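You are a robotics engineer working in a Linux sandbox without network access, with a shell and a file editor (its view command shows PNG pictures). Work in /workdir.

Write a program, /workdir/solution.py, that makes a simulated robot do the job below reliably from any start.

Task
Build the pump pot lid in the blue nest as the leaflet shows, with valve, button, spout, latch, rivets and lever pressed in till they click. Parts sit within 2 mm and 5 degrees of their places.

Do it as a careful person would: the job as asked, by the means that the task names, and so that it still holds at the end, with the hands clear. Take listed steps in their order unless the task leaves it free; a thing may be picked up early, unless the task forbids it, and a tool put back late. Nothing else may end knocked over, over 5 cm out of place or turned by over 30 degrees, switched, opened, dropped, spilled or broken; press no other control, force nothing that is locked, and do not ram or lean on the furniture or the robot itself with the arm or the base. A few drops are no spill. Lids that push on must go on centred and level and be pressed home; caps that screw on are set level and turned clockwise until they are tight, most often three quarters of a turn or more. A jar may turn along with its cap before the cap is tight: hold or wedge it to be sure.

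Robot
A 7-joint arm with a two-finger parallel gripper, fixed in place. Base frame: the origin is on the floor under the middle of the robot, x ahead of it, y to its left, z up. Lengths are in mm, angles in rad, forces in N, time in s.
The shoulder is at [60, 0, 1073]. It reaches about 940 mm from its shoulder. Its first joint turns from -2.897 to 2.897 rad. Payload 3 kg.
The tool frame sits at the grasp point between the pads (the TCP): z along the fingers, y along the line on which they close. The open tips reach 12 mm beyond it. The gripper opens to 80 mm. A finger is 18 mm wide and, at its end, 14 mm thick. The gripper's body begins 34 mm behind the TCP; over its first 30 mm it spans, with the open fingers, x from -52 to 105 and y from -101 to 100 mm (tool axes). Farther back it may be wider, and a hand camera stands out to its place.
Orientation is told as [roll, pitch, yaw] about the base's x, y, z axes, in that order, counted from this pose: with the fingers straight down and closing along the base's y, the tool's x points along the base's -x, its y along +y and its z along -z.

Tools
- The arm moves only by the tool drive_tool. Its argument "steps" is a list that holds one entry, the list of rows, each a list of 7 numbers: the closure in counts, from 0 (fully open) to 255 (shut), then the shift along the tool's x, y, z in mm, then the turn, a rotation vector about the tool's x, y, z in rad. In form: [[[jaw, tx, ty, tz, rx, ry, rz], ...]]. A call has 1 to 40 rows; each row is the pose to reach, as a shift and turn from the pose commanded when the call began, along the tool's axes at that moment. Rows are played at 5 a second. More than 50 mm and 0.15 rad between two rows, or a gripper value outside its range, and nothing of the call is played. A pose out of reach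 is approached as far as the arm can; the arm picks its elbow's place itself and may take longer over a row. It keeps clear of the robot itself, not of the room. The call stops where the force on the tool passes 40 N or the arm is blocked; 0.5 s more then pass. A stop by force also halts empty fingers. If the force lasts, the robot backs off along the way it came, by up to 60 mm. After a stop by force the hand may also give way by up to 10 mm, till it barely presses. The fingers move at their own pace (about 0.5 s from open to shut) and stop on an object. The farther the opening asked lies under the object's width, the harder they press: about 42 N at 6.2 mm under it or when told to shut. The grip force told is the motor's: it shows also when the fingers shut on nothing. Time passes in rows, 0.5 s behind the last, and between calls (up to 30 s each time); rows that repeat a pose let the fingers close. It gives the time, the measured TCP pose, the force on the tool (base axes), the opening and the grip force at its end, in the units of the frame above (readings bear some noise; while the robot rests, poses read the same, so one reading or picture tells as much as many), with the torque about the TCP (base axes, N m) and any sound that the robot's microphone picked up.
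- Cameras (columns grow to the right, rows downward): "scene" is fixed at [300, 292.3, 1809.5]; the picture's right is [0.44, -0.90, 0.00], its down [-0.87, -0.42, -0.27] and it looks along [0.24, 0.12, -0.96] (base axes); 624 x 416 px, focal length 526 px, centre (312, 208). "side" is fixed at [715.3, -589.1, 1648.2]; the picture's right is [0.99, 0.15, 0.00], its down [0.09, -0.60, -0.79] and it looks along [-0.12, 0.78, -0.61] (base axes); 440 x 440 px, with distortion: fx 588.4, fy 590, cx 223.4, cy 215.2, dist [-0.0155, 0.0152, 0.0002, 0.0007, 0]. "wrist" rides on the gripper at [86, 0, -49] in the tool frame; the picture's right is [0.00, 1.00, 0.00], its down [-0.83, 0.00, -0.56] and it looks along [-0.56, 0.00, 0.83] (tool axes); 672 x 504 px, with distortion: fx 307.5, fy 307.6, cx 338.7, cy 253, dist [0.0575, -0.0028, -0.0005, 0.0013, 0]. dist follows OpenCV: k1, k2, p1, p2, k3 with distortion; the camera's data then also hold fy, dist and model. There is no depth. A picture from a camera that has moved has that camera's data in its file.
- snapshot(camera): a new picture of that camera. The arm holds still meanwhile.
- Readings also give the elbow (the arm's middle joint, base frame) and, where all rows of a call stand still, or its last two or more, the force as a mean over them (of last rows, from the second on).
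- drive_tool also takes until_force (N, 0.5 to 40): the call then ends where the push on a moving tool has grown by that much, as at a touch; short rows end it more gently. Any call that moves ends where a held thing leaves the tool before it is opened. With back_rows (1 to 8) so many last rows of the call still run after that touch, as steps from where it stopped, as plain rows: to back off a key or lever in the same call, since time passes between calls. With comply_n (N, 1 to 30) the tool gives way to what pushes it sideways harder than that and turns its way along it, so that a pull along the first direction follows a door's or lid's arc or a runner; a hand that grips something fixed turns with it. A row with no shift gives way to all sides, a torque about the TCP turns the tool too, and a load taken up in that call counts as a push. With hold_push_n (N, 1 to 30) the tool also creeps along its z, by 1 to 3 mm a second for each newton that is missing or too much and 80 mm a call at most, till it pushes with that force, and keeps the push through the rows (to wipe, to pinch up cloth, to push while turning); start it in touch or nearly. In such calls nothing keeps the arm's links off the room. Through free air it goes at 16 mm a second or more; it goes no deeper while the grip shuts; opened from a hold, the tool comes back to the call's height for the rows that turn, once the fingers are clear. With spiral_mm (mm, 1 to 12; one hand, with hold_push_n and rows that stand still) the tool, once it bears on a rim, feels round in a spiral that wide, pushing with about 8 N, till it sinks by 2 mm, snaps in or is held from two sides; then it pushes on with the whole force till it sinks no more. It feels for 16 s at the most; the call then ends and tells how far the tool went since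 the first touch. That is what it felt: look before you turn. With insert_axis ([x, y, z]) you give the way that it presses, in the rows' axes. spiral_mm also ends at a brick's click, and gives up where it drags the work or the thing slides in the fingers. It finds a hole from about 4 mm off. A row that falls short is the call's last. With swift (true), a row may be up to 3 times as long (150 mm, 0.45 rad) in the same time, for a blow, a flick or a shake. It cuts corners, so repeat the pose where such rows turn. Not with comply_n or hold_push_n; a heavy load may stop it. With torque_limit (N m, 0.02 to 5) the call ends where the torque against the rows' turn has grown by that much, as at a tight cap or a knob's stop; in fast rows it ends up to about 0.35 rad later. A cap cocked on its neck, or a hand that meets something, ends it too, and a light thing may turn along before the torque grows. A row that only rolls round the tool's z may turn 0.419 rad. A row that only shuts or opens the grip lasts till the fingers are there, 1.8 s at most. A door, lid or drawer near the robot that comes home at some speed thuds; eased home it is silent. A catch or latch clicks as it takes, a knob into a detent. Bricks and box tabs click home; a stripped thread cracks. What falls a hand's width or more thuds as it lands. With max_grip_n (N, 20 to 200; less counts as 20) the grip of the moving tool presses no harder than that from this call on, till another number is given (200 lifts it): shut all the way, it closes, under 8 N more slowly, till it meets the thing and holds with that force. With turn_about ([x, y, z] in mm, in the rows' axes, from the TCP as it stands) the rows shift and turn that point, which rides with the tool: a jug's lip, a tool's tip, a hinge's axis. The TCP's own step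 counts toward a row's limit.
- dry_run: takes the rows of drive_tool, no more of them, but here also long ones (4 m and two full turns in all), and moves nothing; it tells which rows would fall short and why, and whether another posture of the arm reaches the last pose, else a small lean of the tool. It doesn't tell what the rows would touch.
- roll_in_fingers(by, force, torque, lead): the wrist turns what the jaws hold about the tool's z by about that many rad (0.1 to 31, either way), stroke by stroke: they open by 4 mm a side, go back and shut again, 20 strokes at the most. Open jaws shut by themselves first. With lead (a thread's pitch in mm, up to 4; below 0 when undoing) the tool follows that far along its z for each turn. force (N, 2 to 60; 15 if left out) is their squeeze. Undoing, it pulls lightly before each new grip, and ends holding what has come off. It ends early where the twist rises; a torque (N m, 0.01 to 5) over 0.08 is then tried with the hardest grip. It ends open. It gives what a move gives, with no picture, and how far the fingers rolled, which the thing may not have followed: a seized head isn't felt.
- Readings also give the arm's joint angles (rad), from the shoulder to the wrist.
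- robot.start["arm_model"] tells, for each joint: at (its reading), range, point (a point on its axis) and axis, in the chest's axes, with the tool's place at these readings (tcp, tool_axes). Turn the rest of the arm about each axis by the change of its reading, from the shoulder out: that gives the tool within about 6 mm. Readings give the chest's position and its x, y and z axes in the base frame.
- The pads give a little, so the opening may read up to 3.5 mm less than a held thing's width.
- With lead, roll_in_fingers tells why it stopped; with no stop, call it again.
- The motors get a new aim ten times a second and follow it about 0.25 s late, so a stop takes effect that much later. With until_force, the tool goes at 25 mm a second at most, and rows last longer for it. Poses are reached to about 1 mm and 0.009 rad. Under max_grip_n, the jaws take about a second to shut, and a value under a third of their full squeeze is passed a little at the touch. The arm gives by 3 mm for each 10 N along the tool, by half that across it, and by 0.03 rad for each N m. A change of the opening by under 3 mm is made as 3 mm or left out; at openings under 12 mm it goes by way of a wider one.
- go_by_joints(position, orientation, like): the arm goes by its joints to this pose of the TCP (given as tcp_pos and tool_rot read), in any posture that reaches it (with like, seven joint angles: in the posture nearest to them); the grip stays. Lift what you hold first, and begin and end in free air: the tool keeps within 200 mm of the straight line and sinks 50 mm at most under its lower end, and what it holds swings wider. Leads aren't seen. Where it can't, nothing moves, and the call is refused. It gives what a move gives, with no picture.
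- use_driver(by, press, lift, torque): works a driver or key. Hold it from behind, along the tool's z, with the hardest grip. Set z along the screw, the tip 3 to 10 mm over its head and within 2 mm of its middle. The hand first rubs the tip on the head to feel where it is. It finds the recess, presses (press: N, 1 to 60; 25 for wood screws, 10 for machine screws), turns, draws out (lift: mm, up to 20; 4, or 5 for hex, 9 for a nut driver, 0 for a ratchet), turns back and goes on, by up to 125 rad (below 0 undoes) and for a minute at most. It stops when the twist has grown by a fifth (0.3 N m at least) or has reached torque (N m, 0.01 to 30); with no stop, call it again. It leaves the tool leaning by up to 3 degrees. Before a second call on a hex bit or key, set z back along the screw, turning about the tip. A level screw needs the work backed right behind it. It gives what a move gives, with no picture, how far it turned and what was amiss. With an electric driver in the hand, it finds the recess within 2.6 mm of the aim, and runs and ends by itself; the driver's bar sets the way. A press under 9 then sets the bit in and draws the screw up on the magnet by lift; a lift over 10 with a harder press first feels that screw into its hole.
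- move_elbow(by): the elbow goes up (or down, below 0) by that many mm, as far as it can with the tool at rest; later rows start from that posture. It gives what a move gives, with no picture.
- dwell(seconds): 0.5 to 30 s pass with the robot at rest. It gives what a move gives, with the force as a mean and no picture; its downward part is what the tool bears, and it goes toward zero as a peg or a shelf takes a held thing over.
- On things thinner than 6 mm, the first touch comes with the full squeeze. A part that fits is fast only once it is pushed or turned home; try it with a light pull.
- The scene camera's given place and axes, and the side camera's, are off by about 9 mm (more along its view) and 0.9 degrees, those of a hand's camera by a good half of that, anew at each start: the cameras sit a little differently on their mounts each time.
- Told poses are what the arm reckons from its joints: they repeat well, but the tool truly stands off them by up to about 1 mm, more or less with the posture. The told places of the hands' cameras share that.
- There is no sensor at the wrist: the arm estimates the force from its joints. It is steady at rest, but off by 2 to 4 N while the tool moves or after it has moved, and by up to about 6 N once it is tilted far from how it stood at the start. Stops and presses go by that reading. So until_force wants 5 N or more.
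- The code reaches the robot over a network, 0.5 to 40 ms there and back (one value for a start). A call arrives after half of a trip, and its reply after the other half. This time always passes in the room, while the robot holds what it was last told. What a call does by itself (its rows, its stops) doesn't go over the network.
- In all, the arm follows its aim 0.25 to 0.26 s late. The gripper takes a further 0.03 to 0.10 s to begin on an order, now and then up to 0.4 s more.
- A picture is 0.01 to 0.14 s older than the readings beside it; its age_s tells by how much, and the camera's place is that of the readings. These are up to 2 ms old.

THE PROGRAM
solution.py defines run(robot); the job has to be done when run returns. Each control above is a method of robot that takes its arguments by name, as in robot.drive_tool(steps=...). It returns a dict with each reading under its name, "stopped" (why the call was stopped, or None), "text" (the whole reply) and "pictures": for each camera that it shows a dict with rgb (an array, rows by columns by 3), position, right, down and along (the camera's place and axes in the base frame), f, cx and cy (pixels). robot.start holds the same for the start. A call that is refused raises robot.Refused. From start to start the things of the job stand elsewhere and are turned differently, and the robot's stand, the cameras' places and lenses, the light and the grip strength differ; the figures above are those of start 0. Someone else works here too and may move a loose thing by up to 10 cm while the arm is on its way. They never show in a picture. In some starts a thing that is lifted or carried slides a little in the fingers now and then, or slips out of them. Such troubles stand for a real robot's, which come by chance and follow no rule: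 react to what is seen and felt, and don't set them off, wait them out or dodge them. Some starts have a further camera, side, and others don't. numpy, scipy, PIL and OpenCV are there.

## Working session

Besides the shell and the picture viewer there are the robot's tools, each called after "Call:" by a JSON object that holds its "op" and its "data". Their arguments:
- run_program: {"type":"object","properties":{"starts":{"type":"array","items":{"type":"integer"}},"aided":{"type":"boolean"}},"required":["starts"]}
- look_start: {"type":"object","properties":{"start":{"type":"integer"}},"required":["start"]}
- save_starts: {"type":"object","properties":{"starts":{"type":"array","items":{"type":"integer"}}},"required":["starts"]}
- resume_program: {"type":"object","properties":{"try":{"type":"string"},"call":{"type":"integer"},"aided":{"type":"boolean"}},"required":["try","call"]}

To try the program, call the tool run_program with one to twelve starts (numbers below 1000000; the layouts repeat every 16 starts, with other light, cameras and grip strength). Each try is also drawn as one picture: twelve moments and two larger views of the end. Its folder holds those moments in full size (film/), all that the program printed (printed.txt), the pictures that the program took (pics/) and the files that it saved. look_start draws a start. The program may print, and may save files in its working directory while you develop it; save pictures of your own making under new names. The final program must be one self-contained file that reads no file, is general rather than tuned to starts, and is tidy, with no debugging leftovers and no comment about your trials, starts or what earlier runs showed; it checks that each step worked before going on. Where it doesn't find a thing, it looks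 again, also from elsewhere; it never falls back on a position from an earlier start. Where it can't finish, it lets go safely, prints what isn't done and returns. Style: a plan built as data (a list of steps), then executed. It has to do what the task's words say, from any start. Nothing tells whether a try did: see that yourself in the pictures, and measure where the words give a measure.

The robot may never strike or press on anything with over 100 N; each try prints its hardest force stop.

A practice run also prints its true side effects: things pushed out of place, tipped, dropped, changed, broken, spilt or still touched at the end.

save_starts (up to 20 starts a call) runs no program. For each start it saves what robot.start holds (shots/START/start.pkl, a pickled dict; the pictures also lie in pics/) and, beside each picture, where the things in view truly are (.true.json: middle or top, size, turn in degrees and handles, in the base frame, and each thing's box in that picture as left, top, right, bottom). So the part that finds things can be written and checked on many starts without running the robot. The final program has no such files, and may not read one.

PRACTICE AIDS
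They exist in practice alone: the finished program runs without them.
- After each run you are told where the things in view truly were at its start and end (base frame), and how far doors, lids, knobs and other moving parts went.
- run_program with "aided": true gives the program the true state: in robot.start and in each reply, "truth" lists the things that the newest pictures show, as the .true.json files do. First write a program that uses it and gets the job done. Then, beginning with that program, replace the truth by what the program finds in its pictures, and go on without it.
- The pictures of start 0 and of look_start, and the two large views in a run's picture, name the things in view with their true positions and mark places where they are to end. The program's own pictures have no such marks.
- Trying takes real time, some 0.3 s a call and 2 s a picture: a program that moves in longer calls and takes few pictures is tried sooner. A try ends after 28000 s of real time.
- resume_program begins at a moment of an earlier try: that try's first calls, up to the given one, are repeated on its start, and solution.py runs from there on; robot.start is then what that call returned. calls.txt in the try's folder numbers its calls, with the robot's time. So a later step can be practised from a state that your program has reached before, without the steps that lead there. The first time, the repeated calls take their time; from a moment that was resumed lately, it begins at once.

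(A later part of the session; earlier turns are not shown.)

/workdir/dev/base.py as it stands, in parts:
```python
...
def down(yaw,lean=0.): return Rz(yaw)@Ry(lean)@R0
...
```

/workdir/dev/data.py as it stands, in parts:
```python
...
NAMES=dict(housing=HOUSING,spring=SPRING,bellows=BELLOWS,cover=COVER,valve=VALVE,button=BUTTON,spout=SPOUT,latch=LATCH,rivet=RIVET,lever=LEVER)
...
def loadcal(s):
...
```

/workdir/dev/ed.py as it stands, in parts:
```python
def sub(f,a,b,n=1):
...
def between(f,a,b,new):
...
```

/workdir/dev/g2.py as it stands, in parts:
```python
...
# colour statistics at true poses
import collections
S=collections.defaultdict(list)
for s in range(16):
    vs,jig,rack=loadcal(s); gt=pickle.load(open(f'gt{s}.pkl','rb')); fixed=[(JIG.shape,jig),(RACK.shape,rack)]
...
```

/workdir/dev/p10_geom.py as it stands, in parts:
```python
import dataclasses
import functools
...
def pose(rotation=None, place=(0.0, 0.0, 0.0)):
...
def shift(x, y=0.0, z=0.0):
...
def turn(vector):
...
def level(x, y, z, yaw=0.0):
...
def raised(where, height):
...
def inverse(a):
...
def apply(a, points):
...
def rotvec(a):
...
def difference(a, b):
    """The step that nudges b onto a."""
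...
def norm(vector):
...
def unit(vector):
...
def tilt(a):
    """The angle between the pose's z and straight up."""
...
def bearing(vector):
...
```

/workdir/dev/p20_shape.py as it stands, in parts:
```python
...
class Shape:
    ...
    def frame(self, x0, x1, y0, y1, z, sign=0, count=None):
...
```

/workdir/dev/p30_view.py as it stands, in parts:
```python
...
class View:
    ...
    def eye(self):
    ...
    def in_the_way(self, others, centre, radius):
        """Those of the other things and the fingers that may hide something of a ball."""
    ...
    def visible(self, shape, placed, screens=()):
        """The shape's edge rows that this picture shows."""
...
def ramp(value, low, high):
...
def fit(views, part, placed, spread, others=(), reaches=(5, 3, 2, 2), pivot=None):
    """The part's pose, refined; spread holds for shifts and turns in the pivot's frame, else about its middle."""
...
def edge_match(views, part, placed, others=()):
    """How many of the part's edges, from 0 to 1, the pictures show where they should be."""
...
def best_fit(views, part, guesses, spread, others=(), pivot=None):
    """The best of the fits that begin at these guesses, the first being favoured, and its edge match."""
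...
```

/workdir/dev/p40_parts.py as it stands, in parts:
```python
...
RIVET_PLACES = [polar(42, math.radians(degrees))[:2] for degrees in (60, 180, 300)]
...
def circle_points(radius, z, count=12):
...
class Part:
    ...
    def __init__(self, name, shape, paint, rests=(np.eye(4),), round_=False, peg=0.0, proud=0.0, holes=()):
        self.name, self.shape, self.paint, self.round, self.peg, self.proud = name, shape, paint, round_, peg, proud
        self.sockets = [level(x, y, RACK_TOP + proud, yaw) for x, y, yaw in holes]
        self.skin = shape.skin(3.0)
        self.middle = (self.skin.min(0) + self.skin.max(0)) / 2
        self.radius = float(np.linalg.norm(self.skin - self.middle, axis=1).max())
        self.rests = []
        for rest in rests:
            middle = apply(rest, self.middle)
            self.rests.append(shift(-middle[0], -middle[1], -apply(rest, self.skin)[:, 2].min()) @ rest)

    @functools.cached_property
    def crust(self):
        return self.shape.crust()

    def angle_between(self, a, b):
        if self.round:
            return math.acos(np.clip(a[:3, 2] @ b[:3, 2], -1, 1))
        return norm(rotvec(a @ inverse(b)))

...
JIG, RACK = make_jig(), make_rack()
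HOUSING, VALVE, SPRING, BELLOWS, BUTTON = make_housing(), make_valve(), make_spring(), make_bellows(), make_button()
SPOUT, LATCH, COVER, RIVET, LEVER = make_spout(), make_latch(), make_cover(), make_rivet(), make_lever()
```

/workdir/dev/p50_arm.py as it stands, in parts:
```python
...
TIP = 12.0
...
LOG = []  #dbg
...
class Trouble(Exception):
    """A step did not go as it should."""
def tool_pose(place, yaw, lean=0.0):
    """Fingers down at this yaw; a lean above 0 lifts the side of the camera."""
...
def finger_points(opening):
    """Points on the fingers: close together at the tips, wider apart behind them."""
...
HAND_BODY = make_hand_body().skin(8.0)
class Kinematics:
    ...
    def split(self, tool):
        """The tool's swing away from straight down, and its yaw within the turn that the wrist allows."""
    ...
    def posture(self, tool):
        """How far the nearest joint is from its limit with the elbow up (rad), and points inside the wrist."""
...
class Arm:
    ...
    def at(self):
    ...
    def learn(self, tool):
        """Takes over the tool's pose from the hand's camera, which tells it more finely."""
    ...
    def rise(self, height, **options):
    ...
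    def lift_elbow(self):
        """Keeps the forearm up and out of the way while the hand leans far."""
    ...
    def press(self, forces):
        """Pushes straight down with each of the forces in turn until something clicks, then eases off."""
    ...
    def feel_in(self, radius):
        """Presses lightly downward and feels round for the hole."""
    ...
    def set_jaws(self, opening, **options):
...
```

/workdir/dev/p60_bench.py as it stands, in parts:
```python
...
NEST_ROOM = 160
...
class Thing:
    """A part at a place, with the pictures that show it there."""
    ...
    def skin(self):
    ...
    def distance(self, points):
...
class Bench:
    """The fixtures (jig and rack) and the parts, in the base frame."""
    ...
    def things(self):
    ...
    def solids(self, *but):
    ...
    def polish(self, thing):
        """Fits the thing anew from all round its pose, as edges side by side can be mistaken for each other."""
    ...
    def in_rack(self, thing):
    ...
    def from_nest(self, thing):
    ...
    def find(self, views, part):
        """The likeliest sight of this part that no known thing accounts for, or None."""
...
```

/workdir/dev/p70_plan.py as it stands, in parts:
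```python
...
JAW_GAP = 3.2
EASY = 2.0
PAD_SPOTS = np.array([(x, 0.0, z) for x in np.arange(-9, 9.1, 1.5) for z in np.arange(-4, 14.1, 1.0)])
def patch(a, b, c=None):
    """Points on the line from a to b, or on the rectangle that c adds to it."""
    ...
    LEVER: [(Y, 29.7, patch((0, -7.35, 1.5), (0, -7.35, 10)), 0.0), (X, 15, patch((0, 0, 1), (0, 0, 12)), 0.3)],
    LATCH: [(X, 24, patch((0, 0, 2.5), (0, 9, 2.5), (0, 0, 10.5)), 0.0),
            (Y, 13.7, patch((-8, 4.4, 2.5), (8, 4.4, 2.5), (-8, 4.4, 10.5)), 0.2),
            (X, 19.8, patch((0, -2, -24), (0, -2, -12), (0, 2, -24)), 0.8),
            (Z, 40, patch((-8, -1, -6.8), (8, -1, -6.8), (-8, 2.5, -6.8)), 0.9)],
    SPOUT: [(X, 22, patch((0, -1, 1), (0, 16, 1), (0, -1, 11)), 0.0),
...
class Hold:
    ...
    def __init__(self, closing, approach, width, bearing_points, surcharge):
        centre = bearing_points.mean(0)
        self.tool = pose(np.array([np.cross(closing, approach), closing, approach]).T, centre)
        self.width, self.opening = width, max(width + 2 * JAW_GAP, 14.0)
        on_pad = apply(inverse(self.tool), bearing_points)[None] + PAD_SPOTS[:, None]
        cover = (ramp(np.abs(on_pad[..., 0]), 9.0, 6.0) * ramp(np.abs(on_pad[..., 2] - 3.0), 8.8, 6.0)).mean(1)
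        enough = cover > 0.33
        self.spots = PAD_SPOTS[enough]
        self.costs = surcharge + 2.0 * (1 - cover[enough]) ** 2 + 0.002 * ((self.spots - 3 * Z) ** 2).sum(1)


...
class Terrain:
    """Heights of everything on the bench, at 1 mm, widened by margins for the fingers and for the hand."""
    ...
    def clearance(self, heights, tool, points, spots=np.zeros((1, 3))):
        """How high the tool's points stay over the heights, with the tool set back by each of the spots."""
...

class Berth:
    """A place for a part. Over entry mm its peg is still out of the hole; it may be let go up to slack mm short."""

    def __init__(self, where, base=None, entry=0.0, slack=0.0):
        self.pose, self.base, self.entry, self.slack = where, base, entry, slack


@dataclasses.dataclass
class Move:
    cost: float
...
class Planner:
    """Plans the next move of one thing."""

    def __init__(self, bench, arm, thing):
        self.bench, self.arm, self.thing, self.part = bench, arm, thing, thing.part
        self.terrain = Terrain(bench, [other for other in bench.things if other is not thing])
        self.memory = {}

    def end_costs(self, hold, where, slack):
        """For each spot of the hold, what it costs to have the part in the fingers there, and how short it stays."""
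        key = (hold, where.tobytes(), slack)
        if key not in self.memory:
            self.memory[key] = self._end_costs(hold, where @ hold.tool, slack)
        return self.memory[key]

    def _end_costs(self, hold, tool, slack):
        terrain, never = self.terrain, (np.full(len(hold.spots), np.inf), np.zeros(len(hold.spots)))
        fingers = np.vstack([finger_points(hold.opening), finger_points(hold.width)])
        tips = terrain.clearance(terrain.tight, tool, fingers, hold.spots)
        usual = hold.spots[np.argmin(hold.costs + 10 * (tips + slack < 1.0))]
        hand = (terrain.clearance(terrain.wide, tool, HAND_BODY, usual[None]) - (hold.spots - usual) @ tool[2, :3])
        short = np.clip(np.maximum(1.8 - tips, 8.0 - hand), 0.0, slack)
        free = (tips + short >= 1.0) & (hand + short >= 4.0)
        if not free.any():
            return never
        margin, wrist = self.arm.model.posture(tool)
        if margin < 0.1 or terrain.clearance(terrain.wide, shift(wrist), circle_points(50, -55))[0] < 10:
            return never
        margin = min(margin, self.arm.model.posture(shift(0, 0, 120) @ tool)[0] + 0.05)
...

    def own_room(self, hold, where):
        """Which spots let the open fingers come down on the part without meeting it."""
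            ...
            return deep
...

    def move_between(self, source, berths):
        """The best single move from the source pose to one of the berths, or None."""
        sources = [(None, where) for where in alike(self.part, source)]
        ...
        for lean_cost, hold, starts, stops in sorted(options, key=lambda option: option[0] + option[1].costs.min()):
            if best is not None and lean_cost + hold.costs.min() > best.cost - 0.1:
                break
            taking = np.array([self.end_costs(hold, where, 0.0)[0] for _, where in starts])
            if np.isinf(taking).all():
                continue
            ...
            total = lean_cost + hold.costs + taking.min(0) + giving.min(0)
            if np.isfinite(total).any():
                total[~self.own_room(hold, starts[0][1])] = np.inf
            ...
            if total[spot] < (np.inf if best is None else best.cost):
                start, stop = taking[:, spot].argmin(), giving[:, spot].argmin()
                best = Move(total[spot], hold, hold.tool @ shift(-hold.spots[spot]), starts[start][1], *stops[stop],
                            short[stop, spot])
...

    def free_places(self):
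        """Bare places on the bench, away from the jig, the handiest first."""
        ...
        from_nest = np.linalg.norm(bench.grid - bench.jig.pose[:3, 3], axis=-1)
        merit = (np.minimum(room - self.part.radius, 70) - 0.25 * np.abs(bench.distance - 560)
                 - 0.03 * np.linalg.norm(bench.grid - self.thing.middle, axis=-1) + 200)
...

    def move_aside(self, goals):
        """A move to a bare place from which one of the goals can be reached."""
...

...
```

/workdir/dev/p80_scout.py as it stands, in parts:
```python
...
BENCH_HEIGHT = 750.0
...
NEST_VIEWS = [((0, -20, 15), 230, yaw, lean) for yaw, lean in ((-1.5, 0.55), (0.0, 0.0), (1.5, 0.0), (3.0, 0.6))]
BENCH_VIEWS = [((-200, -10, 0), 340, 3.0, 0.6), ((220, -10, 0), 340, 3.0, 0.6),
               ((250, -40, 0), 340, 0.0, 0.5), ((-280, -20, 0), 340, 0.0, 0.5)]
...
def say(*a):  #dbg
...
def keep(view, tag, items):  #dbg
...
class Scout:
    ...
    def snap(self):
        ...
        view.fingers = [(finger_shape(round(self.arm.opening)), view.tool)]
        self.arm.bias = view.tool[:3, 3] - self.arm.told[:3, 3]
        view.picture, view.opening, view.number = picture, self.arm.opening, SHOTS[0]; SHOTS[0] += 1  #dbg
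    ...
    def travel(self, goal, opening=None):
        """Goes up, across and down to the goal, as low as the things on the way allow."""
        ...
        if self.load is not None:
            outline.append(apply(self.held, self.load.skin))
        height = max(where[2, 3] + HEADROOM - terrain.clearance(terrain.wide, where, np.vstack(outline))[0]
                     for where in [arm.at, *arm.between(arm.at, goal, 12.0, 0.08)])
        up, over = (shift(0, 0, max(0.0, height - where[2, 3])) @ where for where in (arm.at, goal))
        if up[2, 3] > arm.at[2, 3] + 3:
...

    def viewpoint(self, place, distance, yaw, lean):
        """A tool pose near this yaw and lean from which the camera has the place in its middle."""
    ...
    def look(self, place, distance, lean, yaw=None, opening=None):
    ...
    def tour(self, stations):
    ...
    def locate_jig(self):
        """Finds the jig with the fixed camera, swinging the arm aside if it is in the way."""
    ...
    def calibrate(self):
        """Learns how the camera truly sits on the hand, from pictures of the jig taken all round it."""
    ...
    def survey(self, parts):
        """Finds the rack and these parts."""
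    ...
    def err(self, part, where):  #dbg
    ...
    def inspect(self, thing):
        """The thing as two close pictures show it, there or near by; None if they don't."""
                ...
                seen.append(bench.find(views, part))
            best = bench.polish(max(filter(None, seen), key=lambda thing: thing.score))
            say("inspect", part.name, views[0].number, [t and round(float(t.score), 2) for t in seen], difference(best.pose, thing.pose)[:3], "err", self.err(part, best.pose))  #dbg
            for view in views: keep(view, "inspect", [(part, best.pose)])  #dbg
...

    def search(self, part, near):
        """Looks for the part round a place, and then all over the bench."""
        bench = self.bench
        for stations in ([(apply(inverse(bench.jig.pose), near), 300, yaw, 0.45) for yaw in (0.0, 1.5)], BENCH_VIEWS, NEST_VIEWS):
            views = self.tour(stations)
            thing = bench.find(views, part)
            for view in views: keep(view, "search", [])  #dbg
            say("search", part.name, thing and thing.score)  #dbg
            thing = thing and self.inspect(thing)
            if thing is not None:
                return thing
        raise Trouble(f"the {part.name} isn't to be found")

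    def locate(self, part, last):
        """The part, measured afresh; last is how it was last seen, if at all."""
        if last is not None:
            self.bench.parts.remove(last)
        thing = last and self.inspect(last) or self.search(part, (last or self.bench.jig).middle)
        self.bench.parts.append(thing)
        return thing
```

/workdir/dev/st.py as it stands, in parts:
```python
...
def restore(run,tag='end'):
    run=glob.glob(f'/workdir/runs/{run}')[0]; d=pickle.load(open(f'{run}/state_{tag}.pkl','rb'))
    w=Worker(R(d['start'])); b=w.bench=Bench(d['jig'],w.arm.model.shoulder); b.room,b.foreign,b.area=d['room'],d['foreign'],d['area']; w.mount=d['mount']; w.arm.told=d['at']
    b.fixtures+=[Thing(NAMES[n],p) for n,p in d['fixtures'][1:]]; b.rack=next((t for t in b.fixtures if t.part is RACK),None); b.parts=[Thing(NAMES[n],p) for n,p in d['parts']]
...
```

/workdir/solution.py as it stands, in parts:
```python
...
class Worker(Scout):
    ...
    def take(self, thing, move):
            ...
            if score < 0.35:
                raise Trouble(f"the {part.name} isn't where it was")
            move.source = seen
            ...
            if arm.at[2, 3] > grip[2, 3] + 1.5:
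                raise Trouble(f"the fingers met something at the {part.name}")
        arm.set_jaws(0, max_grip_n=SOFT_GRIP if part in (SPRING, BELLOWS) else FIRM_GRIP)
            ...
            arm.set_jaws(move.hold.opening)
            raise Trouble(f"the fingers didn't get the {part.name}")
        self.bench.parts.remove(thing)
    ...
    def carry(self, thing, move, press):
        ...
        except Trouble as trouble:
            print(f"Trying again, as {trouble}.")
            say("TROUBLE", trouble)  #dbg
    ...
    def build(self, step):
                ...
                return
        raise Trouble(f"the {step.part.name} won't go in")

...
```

```bash
cd /workdir/dev; export OMP_NUM_THREADS=1; python - <<'E'
from ed import *
f='p70_plan.py'
sub(f,'EASY = 2.0','EASY, HARD = 2.0, 5.0')
sub(f,'''    LATCH: [(X, 24, patch((0, 0, 2.5), (0, 9, 2.5), (0, 0, 10.5)), 0.0),''','''    LATCH: [(X, 24, patch((0, -0.5, 2.5), (0, 9, 2.5), (0, -0.5, 11)), 0.0),''')
sub(f,'patch((-8, -1, -6.8), (8, -1, -6.8), (-8, 2.5, -6.8))','patch((-8, 0, -6.8), (8, 0, -6.8), (-8, 2.5, -6.8))')
between(f,'        enough = cover > 0.33','@functools.cache','''        enough = cover > 0.01
        self.spots, cover = PAD_SPOTS[enough], cover[enough]
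        self.costs = (surcharge + 2.0 * (1 - cover) ** 2 + 0.002 * ((self.spots - 3 * Z) ** 2).sum(1)
                      + (cover < 0.33) * (HARD - 3.0 * cover))


''')
between(f,'        free = (tips + short >= 1.0)','    def own_room','''        tips, hand = tips + short, hand + short
        free = (tips >= 0.0) & (hand >= 4.0)
        if not free.any():
            return never
        margin, wrist = self.arm.model.posture(tool)
        if margin < 0.1 or terrain.clearance(terrain.wide, np.eye(4), (wrist[:, None] + circle_points(45, -58)).reshape(-1, 3))[0] < 10:
            return never
        margin = min(margin, self.arm.model.posture(raised(tool, 120))[0] + 0.05)
        roomy = terrain.clearance(terrain.easy, tool, fingers, hold.spots) + short >= 0.5
        costs = (0.06 * short + 0.5 * ~roomy + 0.4 * ramp(tips, 1.8, 1.0) + 1.0 * (tips < 1.0) + 0.5 * ramp(hand, 12.0, 4.0)
                 + 1.5 * ramp(margin, 0.5, 0.1) ** 2 + 0.03 * abs(self.arm.model.split(tool)[1] - self.arm.yaw))
        return np.where(free & (margin >= 0.1), costs, np.inf), short

''')
sub(f,'usual = hold.spots[np.argmin(hold.costs + 10 * (tips + slack < 1.0))]','usual = hold.spots[np.argmin(hold.costs + 20 * (tips + slack < 0.0) + (tips + slack < 1.0))]')
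between(f,'    def __init__(self, bench, arm, thing):','    def end_costs','''    def __init__(self, bench, arm, thing, to_come=()):
        self.bench, self.arm, self.thing, self.part = bench, arm, thing, thing.part
        self.terrain = Terrain(bench, [other for other in (*bench.things, *to_come) if other is not thing])
        self.memory = {}

''')
sub(f,'''    def move_between(self, source, berths):
        """The best single move from the source pose to one of the berths, or None."""''','''    def move_between(self, source, berths, limit=HARD):
        """The best single move from the source pose to one of the berths that costs less than the limit, or None."""''')
between(f,'            if best is not None and lean_cost','            taking = ','''            if lean_cost + hold.costs.min() > limit - 0.1:
                break
''')
between(f,'            if np.isinf(taking).all():','            giving','''            if (lean_cost + hold.costs + taking).min() >= limit:
                continue
''')
between(f,'            if np.isfinite(total).any():','                start, stop','''            if total.min() < limit:
                total[~self.own_room(hold, starts[0][1])] = np.inf
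            spot = total.argmin()
            if total[spot] < limit:
                limit = total[spot]
''')
sub(f,'best = Move(total[spot], hold','best = Move(limit, hold')
sub(f,'np.minimum(room - self.part.radius, 70)','np.minimum(room - self.part.radius, 90)')
between(f,'    def move_aside',None,'''    def move_aside(self, goals=(), limit=HARD):
        """A move to a bare place from which one of the goals, if any are given, can be reached."""
        best, least = None, np.inf
        rests = sorted(self.part.rests, key=lambda rest: -rest[2, :3] @ self.thing.pose[2, :3])
        for place, rest in itertools.product(self.free_places(), rests):
            yaws = [0.0] if self.part.round and abs(rest[2, 2]) > 0.9 else np.arange(12) * math.tau / 12
            for where in (level(*place, yaw) @ rest for yaw in yaws):
                move = self.move_between(self.thing.pose, [Berth(where, slack=1.5)], min(limit, least))
                onward = move and goals and self.move_between(where, goals, min(HARD, least - move.cost))
                if onward or move and not goals:
                    best, least = move, move.cost + (onward.cost if onward else 0.0)
            if best is not None:
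                break
        return best

    def best_move(self, seats, sockets):
        """Straight to a seat if that is easy; else by way of the rack or of a bare place. None if there is no way."""
        where = self.thing.pose
        return (self.move_between(where, seats, EASY) or self.move_between(where, sockets) or self.move_between(where, seats)
                or self.move_aside(seats + sockets) or self.move_aside(limit=3 * HARD))
''')

f='p80_scout.py'
sub(f,'self.arm.bias = view.tool[:3, 3] - self.arm.told[:3, 3]','self.arm.learn(view.tool)')
sub(f,'apply(self.held, self.load.skin)','apply(self.held, self.load.part.skin)')
between(f,'        up, over = ','    def viewpoint','''        over = raised(goal, max(0.0, height - goal[2, 3]))
        if height > arm.at[2, 3] + 3:
            arm.rise(height - arm.at[2, 3])
        if not arm.move(over, opening=opening) or height > goal[2, 3] and not arm.move(goal, until_force=12):
            slipped = self.load is not None and arm.opening < 1
            raise Trouble(f"the {self.load.part.name} slipped out" if slipped else "the hand was held up on its way")

''')
between(f,'            best = bench.polish','            say("inspect"','''            best = max(filter(None, seen), key=lambda thing: thing.score)
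            bench.polish(best)
''')
between(f,'''    def search(self''',None,'''    def search(self, part, near):
        """Looks for the part round a place, and then all over the bench; adds it to the known things."""
        bench = self.bench
        around = [(apply(inverse(bench.jig.pose), near), 280, yaw, 0.45) for yaw in (0.0, 1.5)]
        for stations in (around, BENCH_VIEWS, NEST_VIEWS):
            views = self.tour(stations)
            thing = bench.find(views, part)
            for view in views: keep(view, "search", [])  #dbg
            say("search", part.name, thing and thing.score)  #dbg
            thing = thing and self.inspect(thing)
            if thing is not None:
                bench.parts.append(thing)
                return thing
        raise Trouble(f"the {part.name} isn't to be found")

    def locate(self, thing):
        """Measures the thing afresh, wherever it has got to."""
        self.bench.parts.remove(thing)
        seen = self.inspect(thing)
        if seen is None:
            seen = self.search(thing.part, thing.middle)
            self.bench.parts.remove(seen)
        thing.pose = seen.pose
        self.bench.parts.append(thing)
''')
E
cat > p85_worker.py <<'E'


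# ---------------------------------------------------------------------------
# Handling a part
# ---------------------------------------------------------------------------

HOVER = 50.0
TOUCH = 8.0
SOFT_GRIP, FIRM_GRIP = 20, 200
SLIDES = (1.5, 3.0, 4.5, 6.0, 8.0)
TIPS = [turn(axis * angle) for axis, angle in ((X, 0.05), (X, -0.05), (Y, 0.06), (Y, -0.06))]
PECKS = (0 * X, 0 * X, 1.3 * X, -1.3 * X, 1.3 * Y, -1.3 * Y)


class Handler(Scout):
    """Takes a part, carries it and sets it down. held is the load's pose in the tool's frame."""

    def take(self, thing, move):
        arm, part = self.arm, thing.part
        self.travel(raised(move.source @ move.tool, HOVER), move.hold.opening)
        arm.lift_elbow()
        view, others = self.snap(), self.bench.solids(thing)
        if len(view.visible(part.shape, move.source, view.in_the_way(others, thing.middle, part.radius))) > 20:
            seen = fit([view], part, move.source, (0.3, 0.3, 0.2, 0.003, 0.003, 0.01), others, (3, 2))
            score = edge_match([view], part, seen, others)
            say(" hover", view.number, score, difference(seen, move.source)[:3])  #dbg
            keep(view, "hover", [(part, seen)])  #dbg
            if score < 0.35:
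                raise Trouble(f"the {part.name} isn't where it was")
            move.source = seen
        grip = move.source @ move.tool
        if not (arm.move(raised(grip, 8), until_force=TOUCH + 2) and arm.move(grip, step=2.5, until_force=TOUCH)):
            if arm.at[2, 3] > grip[2, 3] + 1.5:
                raise Trouble(f"the fingers met something at the {part.name}")
        arm.set_jaws(0, max_grip_n=SOFT_GRIP if part in (SPRING, BELLOWS) else FIRM_GRIP)
        say(" grip", arm.opening, move.hold.width, difference(arm.at, grip)[:3])  #dbg
        if not max(0.8, move.hold.width - 4.5) < arm.opening < move.hold.width + 1.5:
            arm.set_jaws(move.hold.opening)
            raise Trouble(f"the fingers didn't get the {part.name}")
        self.bench.parts.remove(thing)
        self.load, self.width = thing, arm.opening
        self.held = shift(apply(inverse(arm.at), grip[:3, 3]) * (1, 0, 1)) @ inverse(move.tool)
        arm.rise(30, until_force=20)

    def holding(self):
        return self.load is not None and self.arm.opening > max(0.5 * self.width, self.width - 6)

    def let_go(self, where, opening):
        """Opens the fingers and lifts them clear; the load is then expected at this pose."""
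        self.load.pose = where
        self.bench.parts.append(self.load)
        self.load = None
        self.arm.set_jaws(opening)
        self.arm.rise(35, until_force=20)

    def see_load(self, view, move):
        """Measures how the load sits in the fingers, where it may have tipped, or slid downward at any time."""
        part, guess = self.load.part, view.tool @ self.held
        if not self.holding():
            raise Trouble(f"the {part.name} slipped out")
        ways = [-Z] + [way for way in [-guess[:3, :3] @ move.source[2, :3]] if way[2] > -0.9]
        ways += [unit(sum(ways))] * (len(ways) - 1)
        spread = (0.4, 0.3, 0.4, 0.03, 0.02, 0.01)
        tipped = [view.tool @ tip @ self.held for tip in TIPS]
        slid = [shift(way * length) @ guess for way in ways for length in SLIDES]
        seen, score = best_fit([view], part, [guess, *tipped, *slid], spread, pivot=view.tool)
        if score < 0.6:
            guesses = [seen, *(shift(way * length) @ where for way in ways for length in SLIDES for where in tipped)]
            seen, score = best_fit([view], part, guesses, spread, pivot=view.tool)
        say(" load", view.number, score, difference(seen, guess)[:3], rotvec(inverse(view.tool) @ seen @ inverse(self.held)), "err", self.err(part, seen))  #dbg
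        if score > 0.35:
            self.held = inverse(view.tool) @ seen
        elif move.berth.base is not None:
            keep(view, "aim", [(part, seen)])  #dbg
            raise Trouble(f"the {part.name} sits askew in the fingers")

    def aim(self, move):
        """The load's goal, measured from here."""
        view, base, part = self.snap(), move.berth.base, self.load.part
        self.see_load(view, move)
        load = view.tool @ self.held
        if base is None:
            keep(view, "aim", [(part, load)])  #dbg
            return move.target
        others = [*self.bench.solids(base), (part.shape, load)]
        seen = fit([view], base.part, base.pose, (0.4, 0.4, 0.2, 0.002, 0.002, 0.004), others, (3, 2, 2))
        say(" base", edge_match([view], base.part, seen, others), difference(seen, base.pose))  #dbg
        keep(view, "aim", [(part, load), (base.part, seen)])  #dbg
        return seen @ inverse(base.pose) @ move.target

    def lower(self, move):
        """Lowers the load into its berth and gives its pose there."""
        arm, berth, target = self.arm, move.berth, move.target

        def tool_at(height):
            return raised(target, height) @ inverse(self.held)

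        def is_in():
            height = (arm.at @ self.held)[2, 3] - target[2, 3]
            return berth.base is None or height < max(move.short + 2.5, min(berth.entry - 3, 6))

        for peck in PECKS[:None if berth.tips else 2]:
            for _ in range(3):
                self.travel(tool_at(berth.entry + 16))
                arm.lift_elbow()
                target = self.aim(move)
                if norm(difference(tool_at(berth.entry + 16), arm.aim) * (1, 1, 0, 60, 60, 60)) < 3:
                    break
            target = shift(arm.at[:3, :3] @ peck * (1, 1, 0)) @ target
            for height, step in ((berth.entry + 8, 45), (berth.entry + 3, 2.5), (move.short - 1.5 * (move.short == 0), 2.5)):
                if not arm.move(tool_at(height), step=step, until_force=TOUCH):
                    break
            say(" down", difference(arm.at, tool_at(0))[:3], arm.force, LOG[-1][-1])  #dbg
            if not is_in() and self.holding() and not berth.tips:
                arm.feel_in(4)
                say(" FEEL", difference(arm.at, tool_at(0))[:3], arm.force, [l[-40:] for l in LOG[-1][-1]])  #dbg
            if is_in():
                return target
            arm.move(tool_at(berth.entry + 16), until_force=20)
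        raise Trouble(f"the {self.load.part.name} doesn't go in")

    def put_back(self, move):
        """Sets the load down where it came from; if it has fallen, it is expected under the hand."""
        where, part = move.source, self.load.part
        if self.holding():
            with contextlib.suppress(Trouble):
                self.travel(raised(where, part.peg + 15) @ inverse(self.held))
            self.arm.move(raised(where, 0.5) @ inverse(self.held), step=3.0, until_force=TOUCH)
        if not self.holding():
            below = apply(self.arm.at @ self.held, part.middle)
            where = level(*below[:2], self.bench.height(below)) @ part.rests[0]
        self.let_go(where, move.hold.opening)

    def carry(self, thing, move, forces=()):
        """Takes the thing to the move's berth and presses it in with these forces; True if it got there."""
        say(" move", thing.part.name, move.cost, "w", move.hold.width, "lean", *[round(math.degrees(math.acos(min(1, -(w @ move.tool)[2, 2]))) * np.sign((w @ move.tool)[2, 0])) for w in (move.source, move.target)], "short", move.short, move.berth.base.part.name.upper() if move.berth.base else "ASIDE")  #dbg
        try:
            self.take(thing, move)
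            target = self.lower(move)
        except Trouble as trouble:
            print(f"Trying again, as {trouble}.")
            say("TROUBLE", trouble)  #dbg
            if self.load is not None:
                self.put_back(move)
            return False
        if forces and move.short < 1.5 and self.arm.at[2, 2] < -0.95:
            self.arm.press(forces)
            say(" pressed", (self.arm.at @ self.held)[2, 3] - target[2, 3])  #dbg
        self.let_go(target, move.hold.opening)
        return True

    def push(self, thing, forces):
        """Presses on the thing's top with the fingertips: shut, or on the cover open to the width of its collar."""
        arm, opening = self.arm, 52 if thing.part is COVER else 0
        top = apply(thing.pose, thing.part.crown) + Z * TIP
        terrain = Terrain(self.bench, [other for other in self.bench.things if other is not thing])
        tools = [tool_pose(top, yaw) for yaw in bearing(top - arm.model.shoulder) + np.arange(-1.5, 3.0, 0.1)]
        tool = max(tools, key=lambda tool: min(terrain.clearance(terrain.easy, tool, finger_points(opening))[0], 4)
                   + min(terrain.clearance(terrain.wide, tool, HAND_BODY)[0], 10) - 0.1 * abs(arm.model.split(tool)[1] - arm.yaw))
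        self.travel(raised(tool, 22), opening)
        if arm.move(raised(tool, 12), until_force=TOUCH):
            arm.move(raised(tool, -1.5), step=2.5, until_force=TOUCH)
        say(" touch", thing.part.name, arm.at[2, 3] - top[2], arm.force, LOG[-1][-1])  #dbg
        arm.press(forces)
        say(" pushed", arm.at[2, 3] - top[2], arm.force)  #dbg
        arm.move(raised(tool, 30))


# ---------------------------------------------------------------------------
# Building
# ---------------------------------------------------------------------------

FIRM, LIGHT = (12, 19, 25, 30, 33, 36), (12, 16)
TRIES = 9


class Builder(Handler):
    def __init__(self, robot):
        super().__init__(robot)
        self.clicked = []

    def sockets(self, thing):
        """The free holes of the rack in which this thing could stand, unless it stands in one."""
        bench, part = self.bench, thing.part
        berths = [Berth(bench.rack.pose @ socket, bench.rack, part.peg - part.proud, 7.0)
                  for socket in part.sockets if bench.rack and not bench.in_rack(thing)]
        return [berth for berth in berths
                if all(other is thing or other.distance(berth.pose[None, :3, 3])[0] > 8 for other in bench.parts)]

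    def make_room(self, thing):
        """Moves the nearest loose neighbour of the thing away."""
        bench = self.bench
        for other in sorted(bench.parts, key=lambda other: other.distance(thing.skin).min()):
            if other is not thing and other.distance(thing.skin).min() < 110 and not bench.in_rack(other):
                self.locate(other)
                move = Planner(bench, self.arm, other).move_aside()
                if move is not None:
                    return self.carry(other, move)
        raise Trouble(f"there is no way to take the {thing.part.name}")

    def is_ready(self, thing, steps):
        """Whether the thing is out of the way and will be easy to build in when its turn comes."""
        bench, seats, to_come = self.bench, {JIG: self.bench.jig.pose}, []
        if thing.part.sockets and bench.rack:
            return bench.in_rack(thing)
        if bench.jig.distance(thing.skin).min() < 8:
            return False
        for step in steps:
            seats[step.part] = seats[step.base] @ step.seat
            if step.part is thing.part:
                break
            to_come.append(Thing(step.part, seats[step.part]))
        return bench.from_nest(thing) > NEST_ROOM or bool(Planner(bench, self.arm, thing, to_come).move_between(
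            thing.pose, [Berth(seats[thing.part], slack=10)], EASY))

    def stage(self, thing, steps):
        """Brings the thing to the rack or to a bare place, as far as there is a way."""
        for _ in range(TRIES):
            self.locate(thing)
            move = None if self.is_ready(thing, steps) else Planner(self.bench, self.arm, thing).best_move([], self.sockets(thing))
            if move is None:
                return
            self.carry(thing, move)

    def prepare(self, steps):
        """Stands the pegs in the rack and clears the nest, while there is still room for the hand to lean."""
        bench = self.bench
        for part, count in collections.Counter(step.part for step in steps).items():
            for _ in range(count - sum(thing.part is part for thing in bench.parts)):
                with contextlib.suppress(Trouble):
                    self.search(part, bench.jig.middle)
        for _ in range(2):
            for thing in sorted(bench.parts, key=lambda thing: (-thing.part.radius, bench.from_nest(thing))):
                with contextlib.suppress(Trouble):
                    if not self.is_ready(thing, steps):
                        self.stage(thing, steps)
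        self.dump("prepared")  #dbg

    def settle_lid(self):
        """Presses the lid back down in the nest; a push on the spout's bracket can tip it."""
        for thing in self.clicked:
            if thing.part is BUTTON:
                self.push(thing, LIGHT)

    def misfit(self, thing, seat):
        """Looks at the thing in its seat. Gives how far it is beside and above it, and how well it matches there."""
        bench, part, base = self.bench, thing.part, seat.base
        views = [self.look(thing.middle, 140 + part.radius, lean) for lean in (0.0, 0.6)]
        others = bench.solids(base)
        under = fit(views, base.part, base.pose, (0.4, 0.4, 0.2, 0.002, 0.002, 0.004), others, (3, 2, 2))
        goal = under @ inverse(base.pose) @ seat.pose
        guesses = [raised(goal, height) for height in (0, 2.5, 5, 8)]
        seen, score = best_fit(views, part, guesses, (1, 1, 1, 0.02, 0.02, 0.03), bench.solids(thing))
        off = difference(seen, goal)
        say(" SEATED", part.name, views[0].number, score, "base", edge_match(views, base.part, under, others), off[:3], "tilt", math.degrees(tilt(seen)), "yaw", off[5] * 57.3, "err", self.err(part, seen))  #dbg
        for view in views: keep(view, "seated", [(part, seen), (base.part, under)])  #dbg
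        thing.pose = seen @ inverse(goal) @ seat.pose
        return norm(off[:2]) + part.radius * tilt(seen) / 3, off[2], score

    def finish(self, thing, seat, step):
        """Pushes the thing home if it needs that; True if it then sits as it should."""
        arm = self.arm
        if step.clicks:
            if arm.clicks - arm.pops <= len(self.clicked) and not seat.tips:
                self.push(thing, FIRM)
            beside, above, score = self.misfit(thing, seat)
            return arm.clicks - arm.pops > len(self.clicked)
        beside, above, score = self.misfit(thing, seat)
        if thing.part is COVER and (above > 1.8 or beside > 2.2):
            self.push(thing, LIGHT)
            beside, above, score = self.misfit(thing, seat)
        return score > 0.4 and beside < 2.6 and above < 2.2

    def build(self, step):
        bench = self.bench
        base = next(thing for thing in bench.fixtures if thing.part is step.base)
        seat = Berth(base.pose @ step.seat, base, step.entry, step.slack, step.tips)
        thing = min((thing for thing in bench.parts if thing.part is step.part), key=bench.from_nest, default=None)
        thing = thing or self.search(step.part, bench.jig.middle)
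        for _ in range(TRIES):
            self.locate(thing)
            move = Planner(bench, self.arm, thing).best_move([seat], self.sockets(thing))
            if move is None:
                self.make_room(thing)
            elif move.berth is not seat:
                self.carry(thing, move)
            elif self.carry(thing, move, FIRM if step.clicks else ()) and self.finish(thing, seat, step):
                thing.pose = level(*thing.pose[:2, 3], seat.pose[2, 3], bearing((seat if step.part.round else thing).pose[:3, 0]))
                bench.parts.remove(thing)
                bench.fixtures.append(thing)
                self.clicked += [thing] * step.clicks
                return
            elif step.part in (LATCH, SPOUT):
                self.settle_lid()
        raise Trouble(f"the {step.part.name} won't go in")

    def secure(self):
        """Presses the clicked parts in again, the latest first, if one of them was heard to come loose."""
        for thing in self.clicked[::-1] * 2:
            if self.arm.clicks - self.arm.pops < len(self.clicked) and thing.part not in (SPOUT, VALVE):
                self.push(thing, FIRM)
        if self.arm.clicks - self.arm.pops < len(self.clicked):
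            raise Trouble("a part has come loose again")

    def withdraw(self):
        """Sets down what the fingers hold and takes the hand well clear."""
        if self.load is not None:
            self.arm.move(raised(self.arm.aim, self.bench.top - self.arm.at[2, 3]), step=5.0, until_force=TOUCH)
            self.let_go(self.arm.at @ self.held, self.arm.opening + 2 * JAW_GAP)
        self.arm.rise(max(0.0, BENCH_HEIGHT + 260 - self.arm.at[2, 3]), until_force=20)
E
cat > p90_main.py <<'E'


# ---------------------------------------------------------------------------
# The plan
# ---------------------------------------------------------------------------

@dataclasses.dataclass
class Step:
    """A part, what it goes on and where; how far it goes in, and how far short of that it may be let go.

    tips tells that the seat juts out of the nest, so that pressing beside its hole would tip the lid.
    """
    part: Part
    base: Part
    seat: np.ndarray
    entry: float
    slack: float = 0.0
    clicks: bool = False
    tips: bool = False


PLAN = [
    Step(HOUSING, JIG, shift(0, 0, 12), entry=19),
    Step(VALVE, HOUSING, shift(0, 0, 28.5), entry=10, clicks=True),
    Step(SPRING, HOUSING, shift(0, 0, 18), entry=23, slack=2),
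    Step(BELLOWS, HOUSING, shift(0, 0, 18), entry=33, slack=2),
    Step(BUTTON, HOUSING, shift(0, 0, 58.6), entry=7, clicks=True),
    Step(LATCH, HOUSING, shift(0, 58.3, 53.6), entry=21, slack=10, clicks=True),
    Step(SPOUT, HOUSING, shift(0, -81, 38), entry=24.8, clicks=True, tips=True),
    Step(COVER, HOUSING, shift(0, 0, 50.8), entry=24),
    *(Step(RIVET, COVER, shift(*place, 11.6), entry=12.5, slack=5, clicks=True) for place in RIVET_PLACES),
    Step(LEVER, COVER, shift(42, 0, 11.8), entry=7.2, clicks=True),
]


def run(robot):
    builder, to_do = Builder(robot), list(PLAN)
    try:
        builder.locate_jig()
        builder.calibrate()
        builder.survey([step.part for step in PLAN])
        builder.prepare(PLAN)
        while to_do:
            builder.build(to_do[0])
            builder.secure()
            del to_do[0]
        print("The lid is built.")
    except (Trouble, robot.Refused) as trouble:
        print(f"Stopped, as {trouble}. Not done: {', '.join(step.part.name for step in to_do)}.")
    finally:  #dbg
        builder.dump("end")  #dbg
        open("log.txt", "w").write("\n".join(" ".join(map(str, row)) for row in LOG))  #dbg
    with contextlib.suppress(robot.Refused):
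        builder.withdraw()
E
python - <<'E'
from ed import *
sub('p10_geom.py','import dataclasses','import collections\nimport contextlib\nimport dataclasses')
between('p70_plan.py','class Berth:','@dataclasses.dataclass\nclass Move','''@dataclasses.dataclass(eq=False)
class Berth:
    """A place for a part, on a fixture or on the bare bench; entry, slack and tips are as for a step of the plan."""
    pose: np.ndarray
    base: Thing = None
    entry: float = 0.0
    slack: float = 0.0
    tips: bool = False


''')
sub('p40_parts.py','''        self.rests = []
''','''        top = self.skin[self.skin[:, 2] > self.skin[:, 2].max() - 0.3]
        self.crown = (top.min(0) + top.max(0)) / 2
        self.rests = []
''')
sub('st.py','w=Worker(','w=Builder('); sub('st.py',"w.arm.told=d['at']","w.arm.told=w.arm.aim=d['at']")
E
cat > s1.py <<'E'
# offline planning of the whole sequence
from data import *
from multiprocessing import Pool
class R:
    def __init__(s,k): s.start=pickle.load(open(f'/workdir/shots/{k}/start.pkl','rb'))
def lean(T): return round(math.degrees(math.acos(min(1,-T[2,2])))*(1 if T[2,0]>0 else -1))
class Dry(Builder):
    def locate(s,t): pass
    def dump(s,t): s.txt.append('||')
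    def finish(s,*a): s.arm.clicks+=1; return True
    def search(s,p,n): raise Trouble('no '+p.name)
    def carry(s,t,m,f=()):
        b=m.berth.base; out=f"{t.part.name[:3]}{'A' if b is None else 'R' if b.part is RACK else ':'}{m.cost:.1f}"
        l=[lean(x@m.tool) for x in(m.source,m.target)]
        if max(map(abs,l))>5 and b is not None: out+=f'({l[0]},{l[1]})'
        if m.short>.5 and b is not None and b.part is not RACK: out+=f's{m.short:.0f}'
        if b is None or b.part is RACK or m.cost>1.2 or m.short>.5: s.txt.append(out)
        t.pose=m.target; return True
def setup(s):
    mount,jig,rack=pickle.load(open(f'cal{s}.pkl','rb')); jig=level(*jig[:3,3],bearing(jig[:3,0])); rack=level(*rack[:3,3],bearing(rack[:3,0]))
    found,room,foreign=pickle.load(open(f'found{s}.pkl','rb'))
    w=Dry(R(s)); b=w.bench=Bench(jig,w.arm.model.shoulder); b.rack=Thing(RACK,rack); b.fixtures.append(b.rack); b.room,b.foreign=room,foreign
    b.parts=[Thing(NAMES[n],p) for n,p in found]; w.txt=[]
    return w,b
def one(s):
    w,b=setup(s); t=time.time(); w.prepare(PLAN)
    for step in PLAN:
        try: w.build(step)
        except Trouble as e: w.txt.append(f'FAIL {e}'); break
    return ' '.join(w.txt)+f' {time.time()-t:.0f}s'
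if __name__=='__main__':
    S=[int(a) for a in sys.argv[1:]] or range(16)
    for s,r in zip(S,Pool(2).imap(one,S)): print(s,r,flush=True)
E
./build.sh; timeout 500 python d1.py 2 13; python - <<'E'
from data import *
print({p.name:p.crown.round(1) for p in NAMES.values()})
for s,name in ((2,'latch'),(13,'spout')):
    vs,jig,rack=loadcal(s); w=dict(pickle.load(open(f'found{s}.pkl','rb'))[0])[name]; print((inverse(jig)@w).round(2), apply(inverse(jig)@w,NAMES[name].skin)[:,2].max())
E
```

```text
1986 ../solution.py
2 co86 ho78 be80 bu81 la80 le86 va72 sp60 sp80 ri88 ri80 ri87 34s
13 co71 ho69 be85 bu66 la77 le82 va76 sp66 sp52 E7 ri83 ri79 ri84 56s
{'housing': array([ 0.,  0., 58.]), 'spring': array([ 0.,  0., 32.]), 'bellows': array([ 0. ,  0. , 39.2]), 'cover': array([ 0. ,  0. , 28.4]), 'valve': array([ 0. ,  0. , 12.7]), 'button': array([ 0. ,  0. , 21.7]), 'spout': array([ 0. ,  7.5, 11.6]), 'latch': array([ 0. ,  4.4, 13.2]), 'rivet': array([ 0. ,  0. , 10.1]), 'lever': array([ 0. ,  0. , 13.9])}
[[-0.5   0.48  0.72  2.19]
 [-0.87 -0.32 -0.38 -1.36]
 [ 0.04 -0.82  0.57 25.22]
 [ 0.    0.    0.    1.  ]] 33.76217061901936
[[ 0.53 -0.28  0.8   1.42]
 [ 0.51  0.86 -0.04 -9.25]
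 [-0.68  0.43  0.59 25.31]
 [ 0.    0.    0.    1.  ]] 48.86374274298561
```

```bash
cd /workdir; ls; ls dev; wc -l dev/p*.py solution.py
```

```text
dev
pics
runs
shots
solution.py
start0
bak
base.py
build.sh
c1.py
cal0.pkl
cal1.pkl
cal10.pkl
cal11.pkl
cal12.pkl
cal13.pkl
cal14.pkl
cal15.pkl
cal2.pkl
cal3.pkl
cal4.pkl
cal5.pkl
cal6.pkl
cal7.pkl
cal8.pkl
cal9.pkl
cam.py
d1.py
d2.py
data.py
devlib.py
e1.py
ed.py
found0.pkl
found1.pkl
found10.pkl
found11.pkl
found12.pkl
found13.pkl
found14.pkl
found15.pkl
found2.pkl
found3.pkl
found4.pkl
found5.pkl
found6.pkl
found7.pkl
found8.pkl
found9.pkl
g1.py
g2.py
gt0.pkl
gt1.pkl
gt10.pkl
gt11.pkl
gt12.pkl
gt13.pkl
gt14.pkl
gt15.pkl
gt2.pkl
gt3.pkl
gt4.pkl
gt5.pkl
gt6.pkl
gt7.pkl
gt8.pkl
gt9.pkl
k1.py
k2.py
m1.py
m2.py
m3.py
m4.py
m5.py
m6.py
m7.py
meas.py
mont.py
p10_geom.py
p20_shape.py
p30_view.py
p40_parts.py
p50_arm.py
p60_bench.py
p7.pkl
p70_plan.py
p80_scout.py
p85_worker.py
p90_main.py
s1.py
show.py
st.py
t1.py
t2.py
t3.py
tail_collect.py
    96 dev/p10_geom.py
   173 dev/p20_shape.py
   295 dev/p30_view.py
   178 dev/p40_parts.py
   191 dev/p50_arm.py
   231 dev/p60_bench.py
   238 dev/p70_plan.py
   220 dev/p80_scout.py
   310 dev/p85_worker.py
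    54 dev/p90_main.py
  1986 solution.py
  3972 total
```

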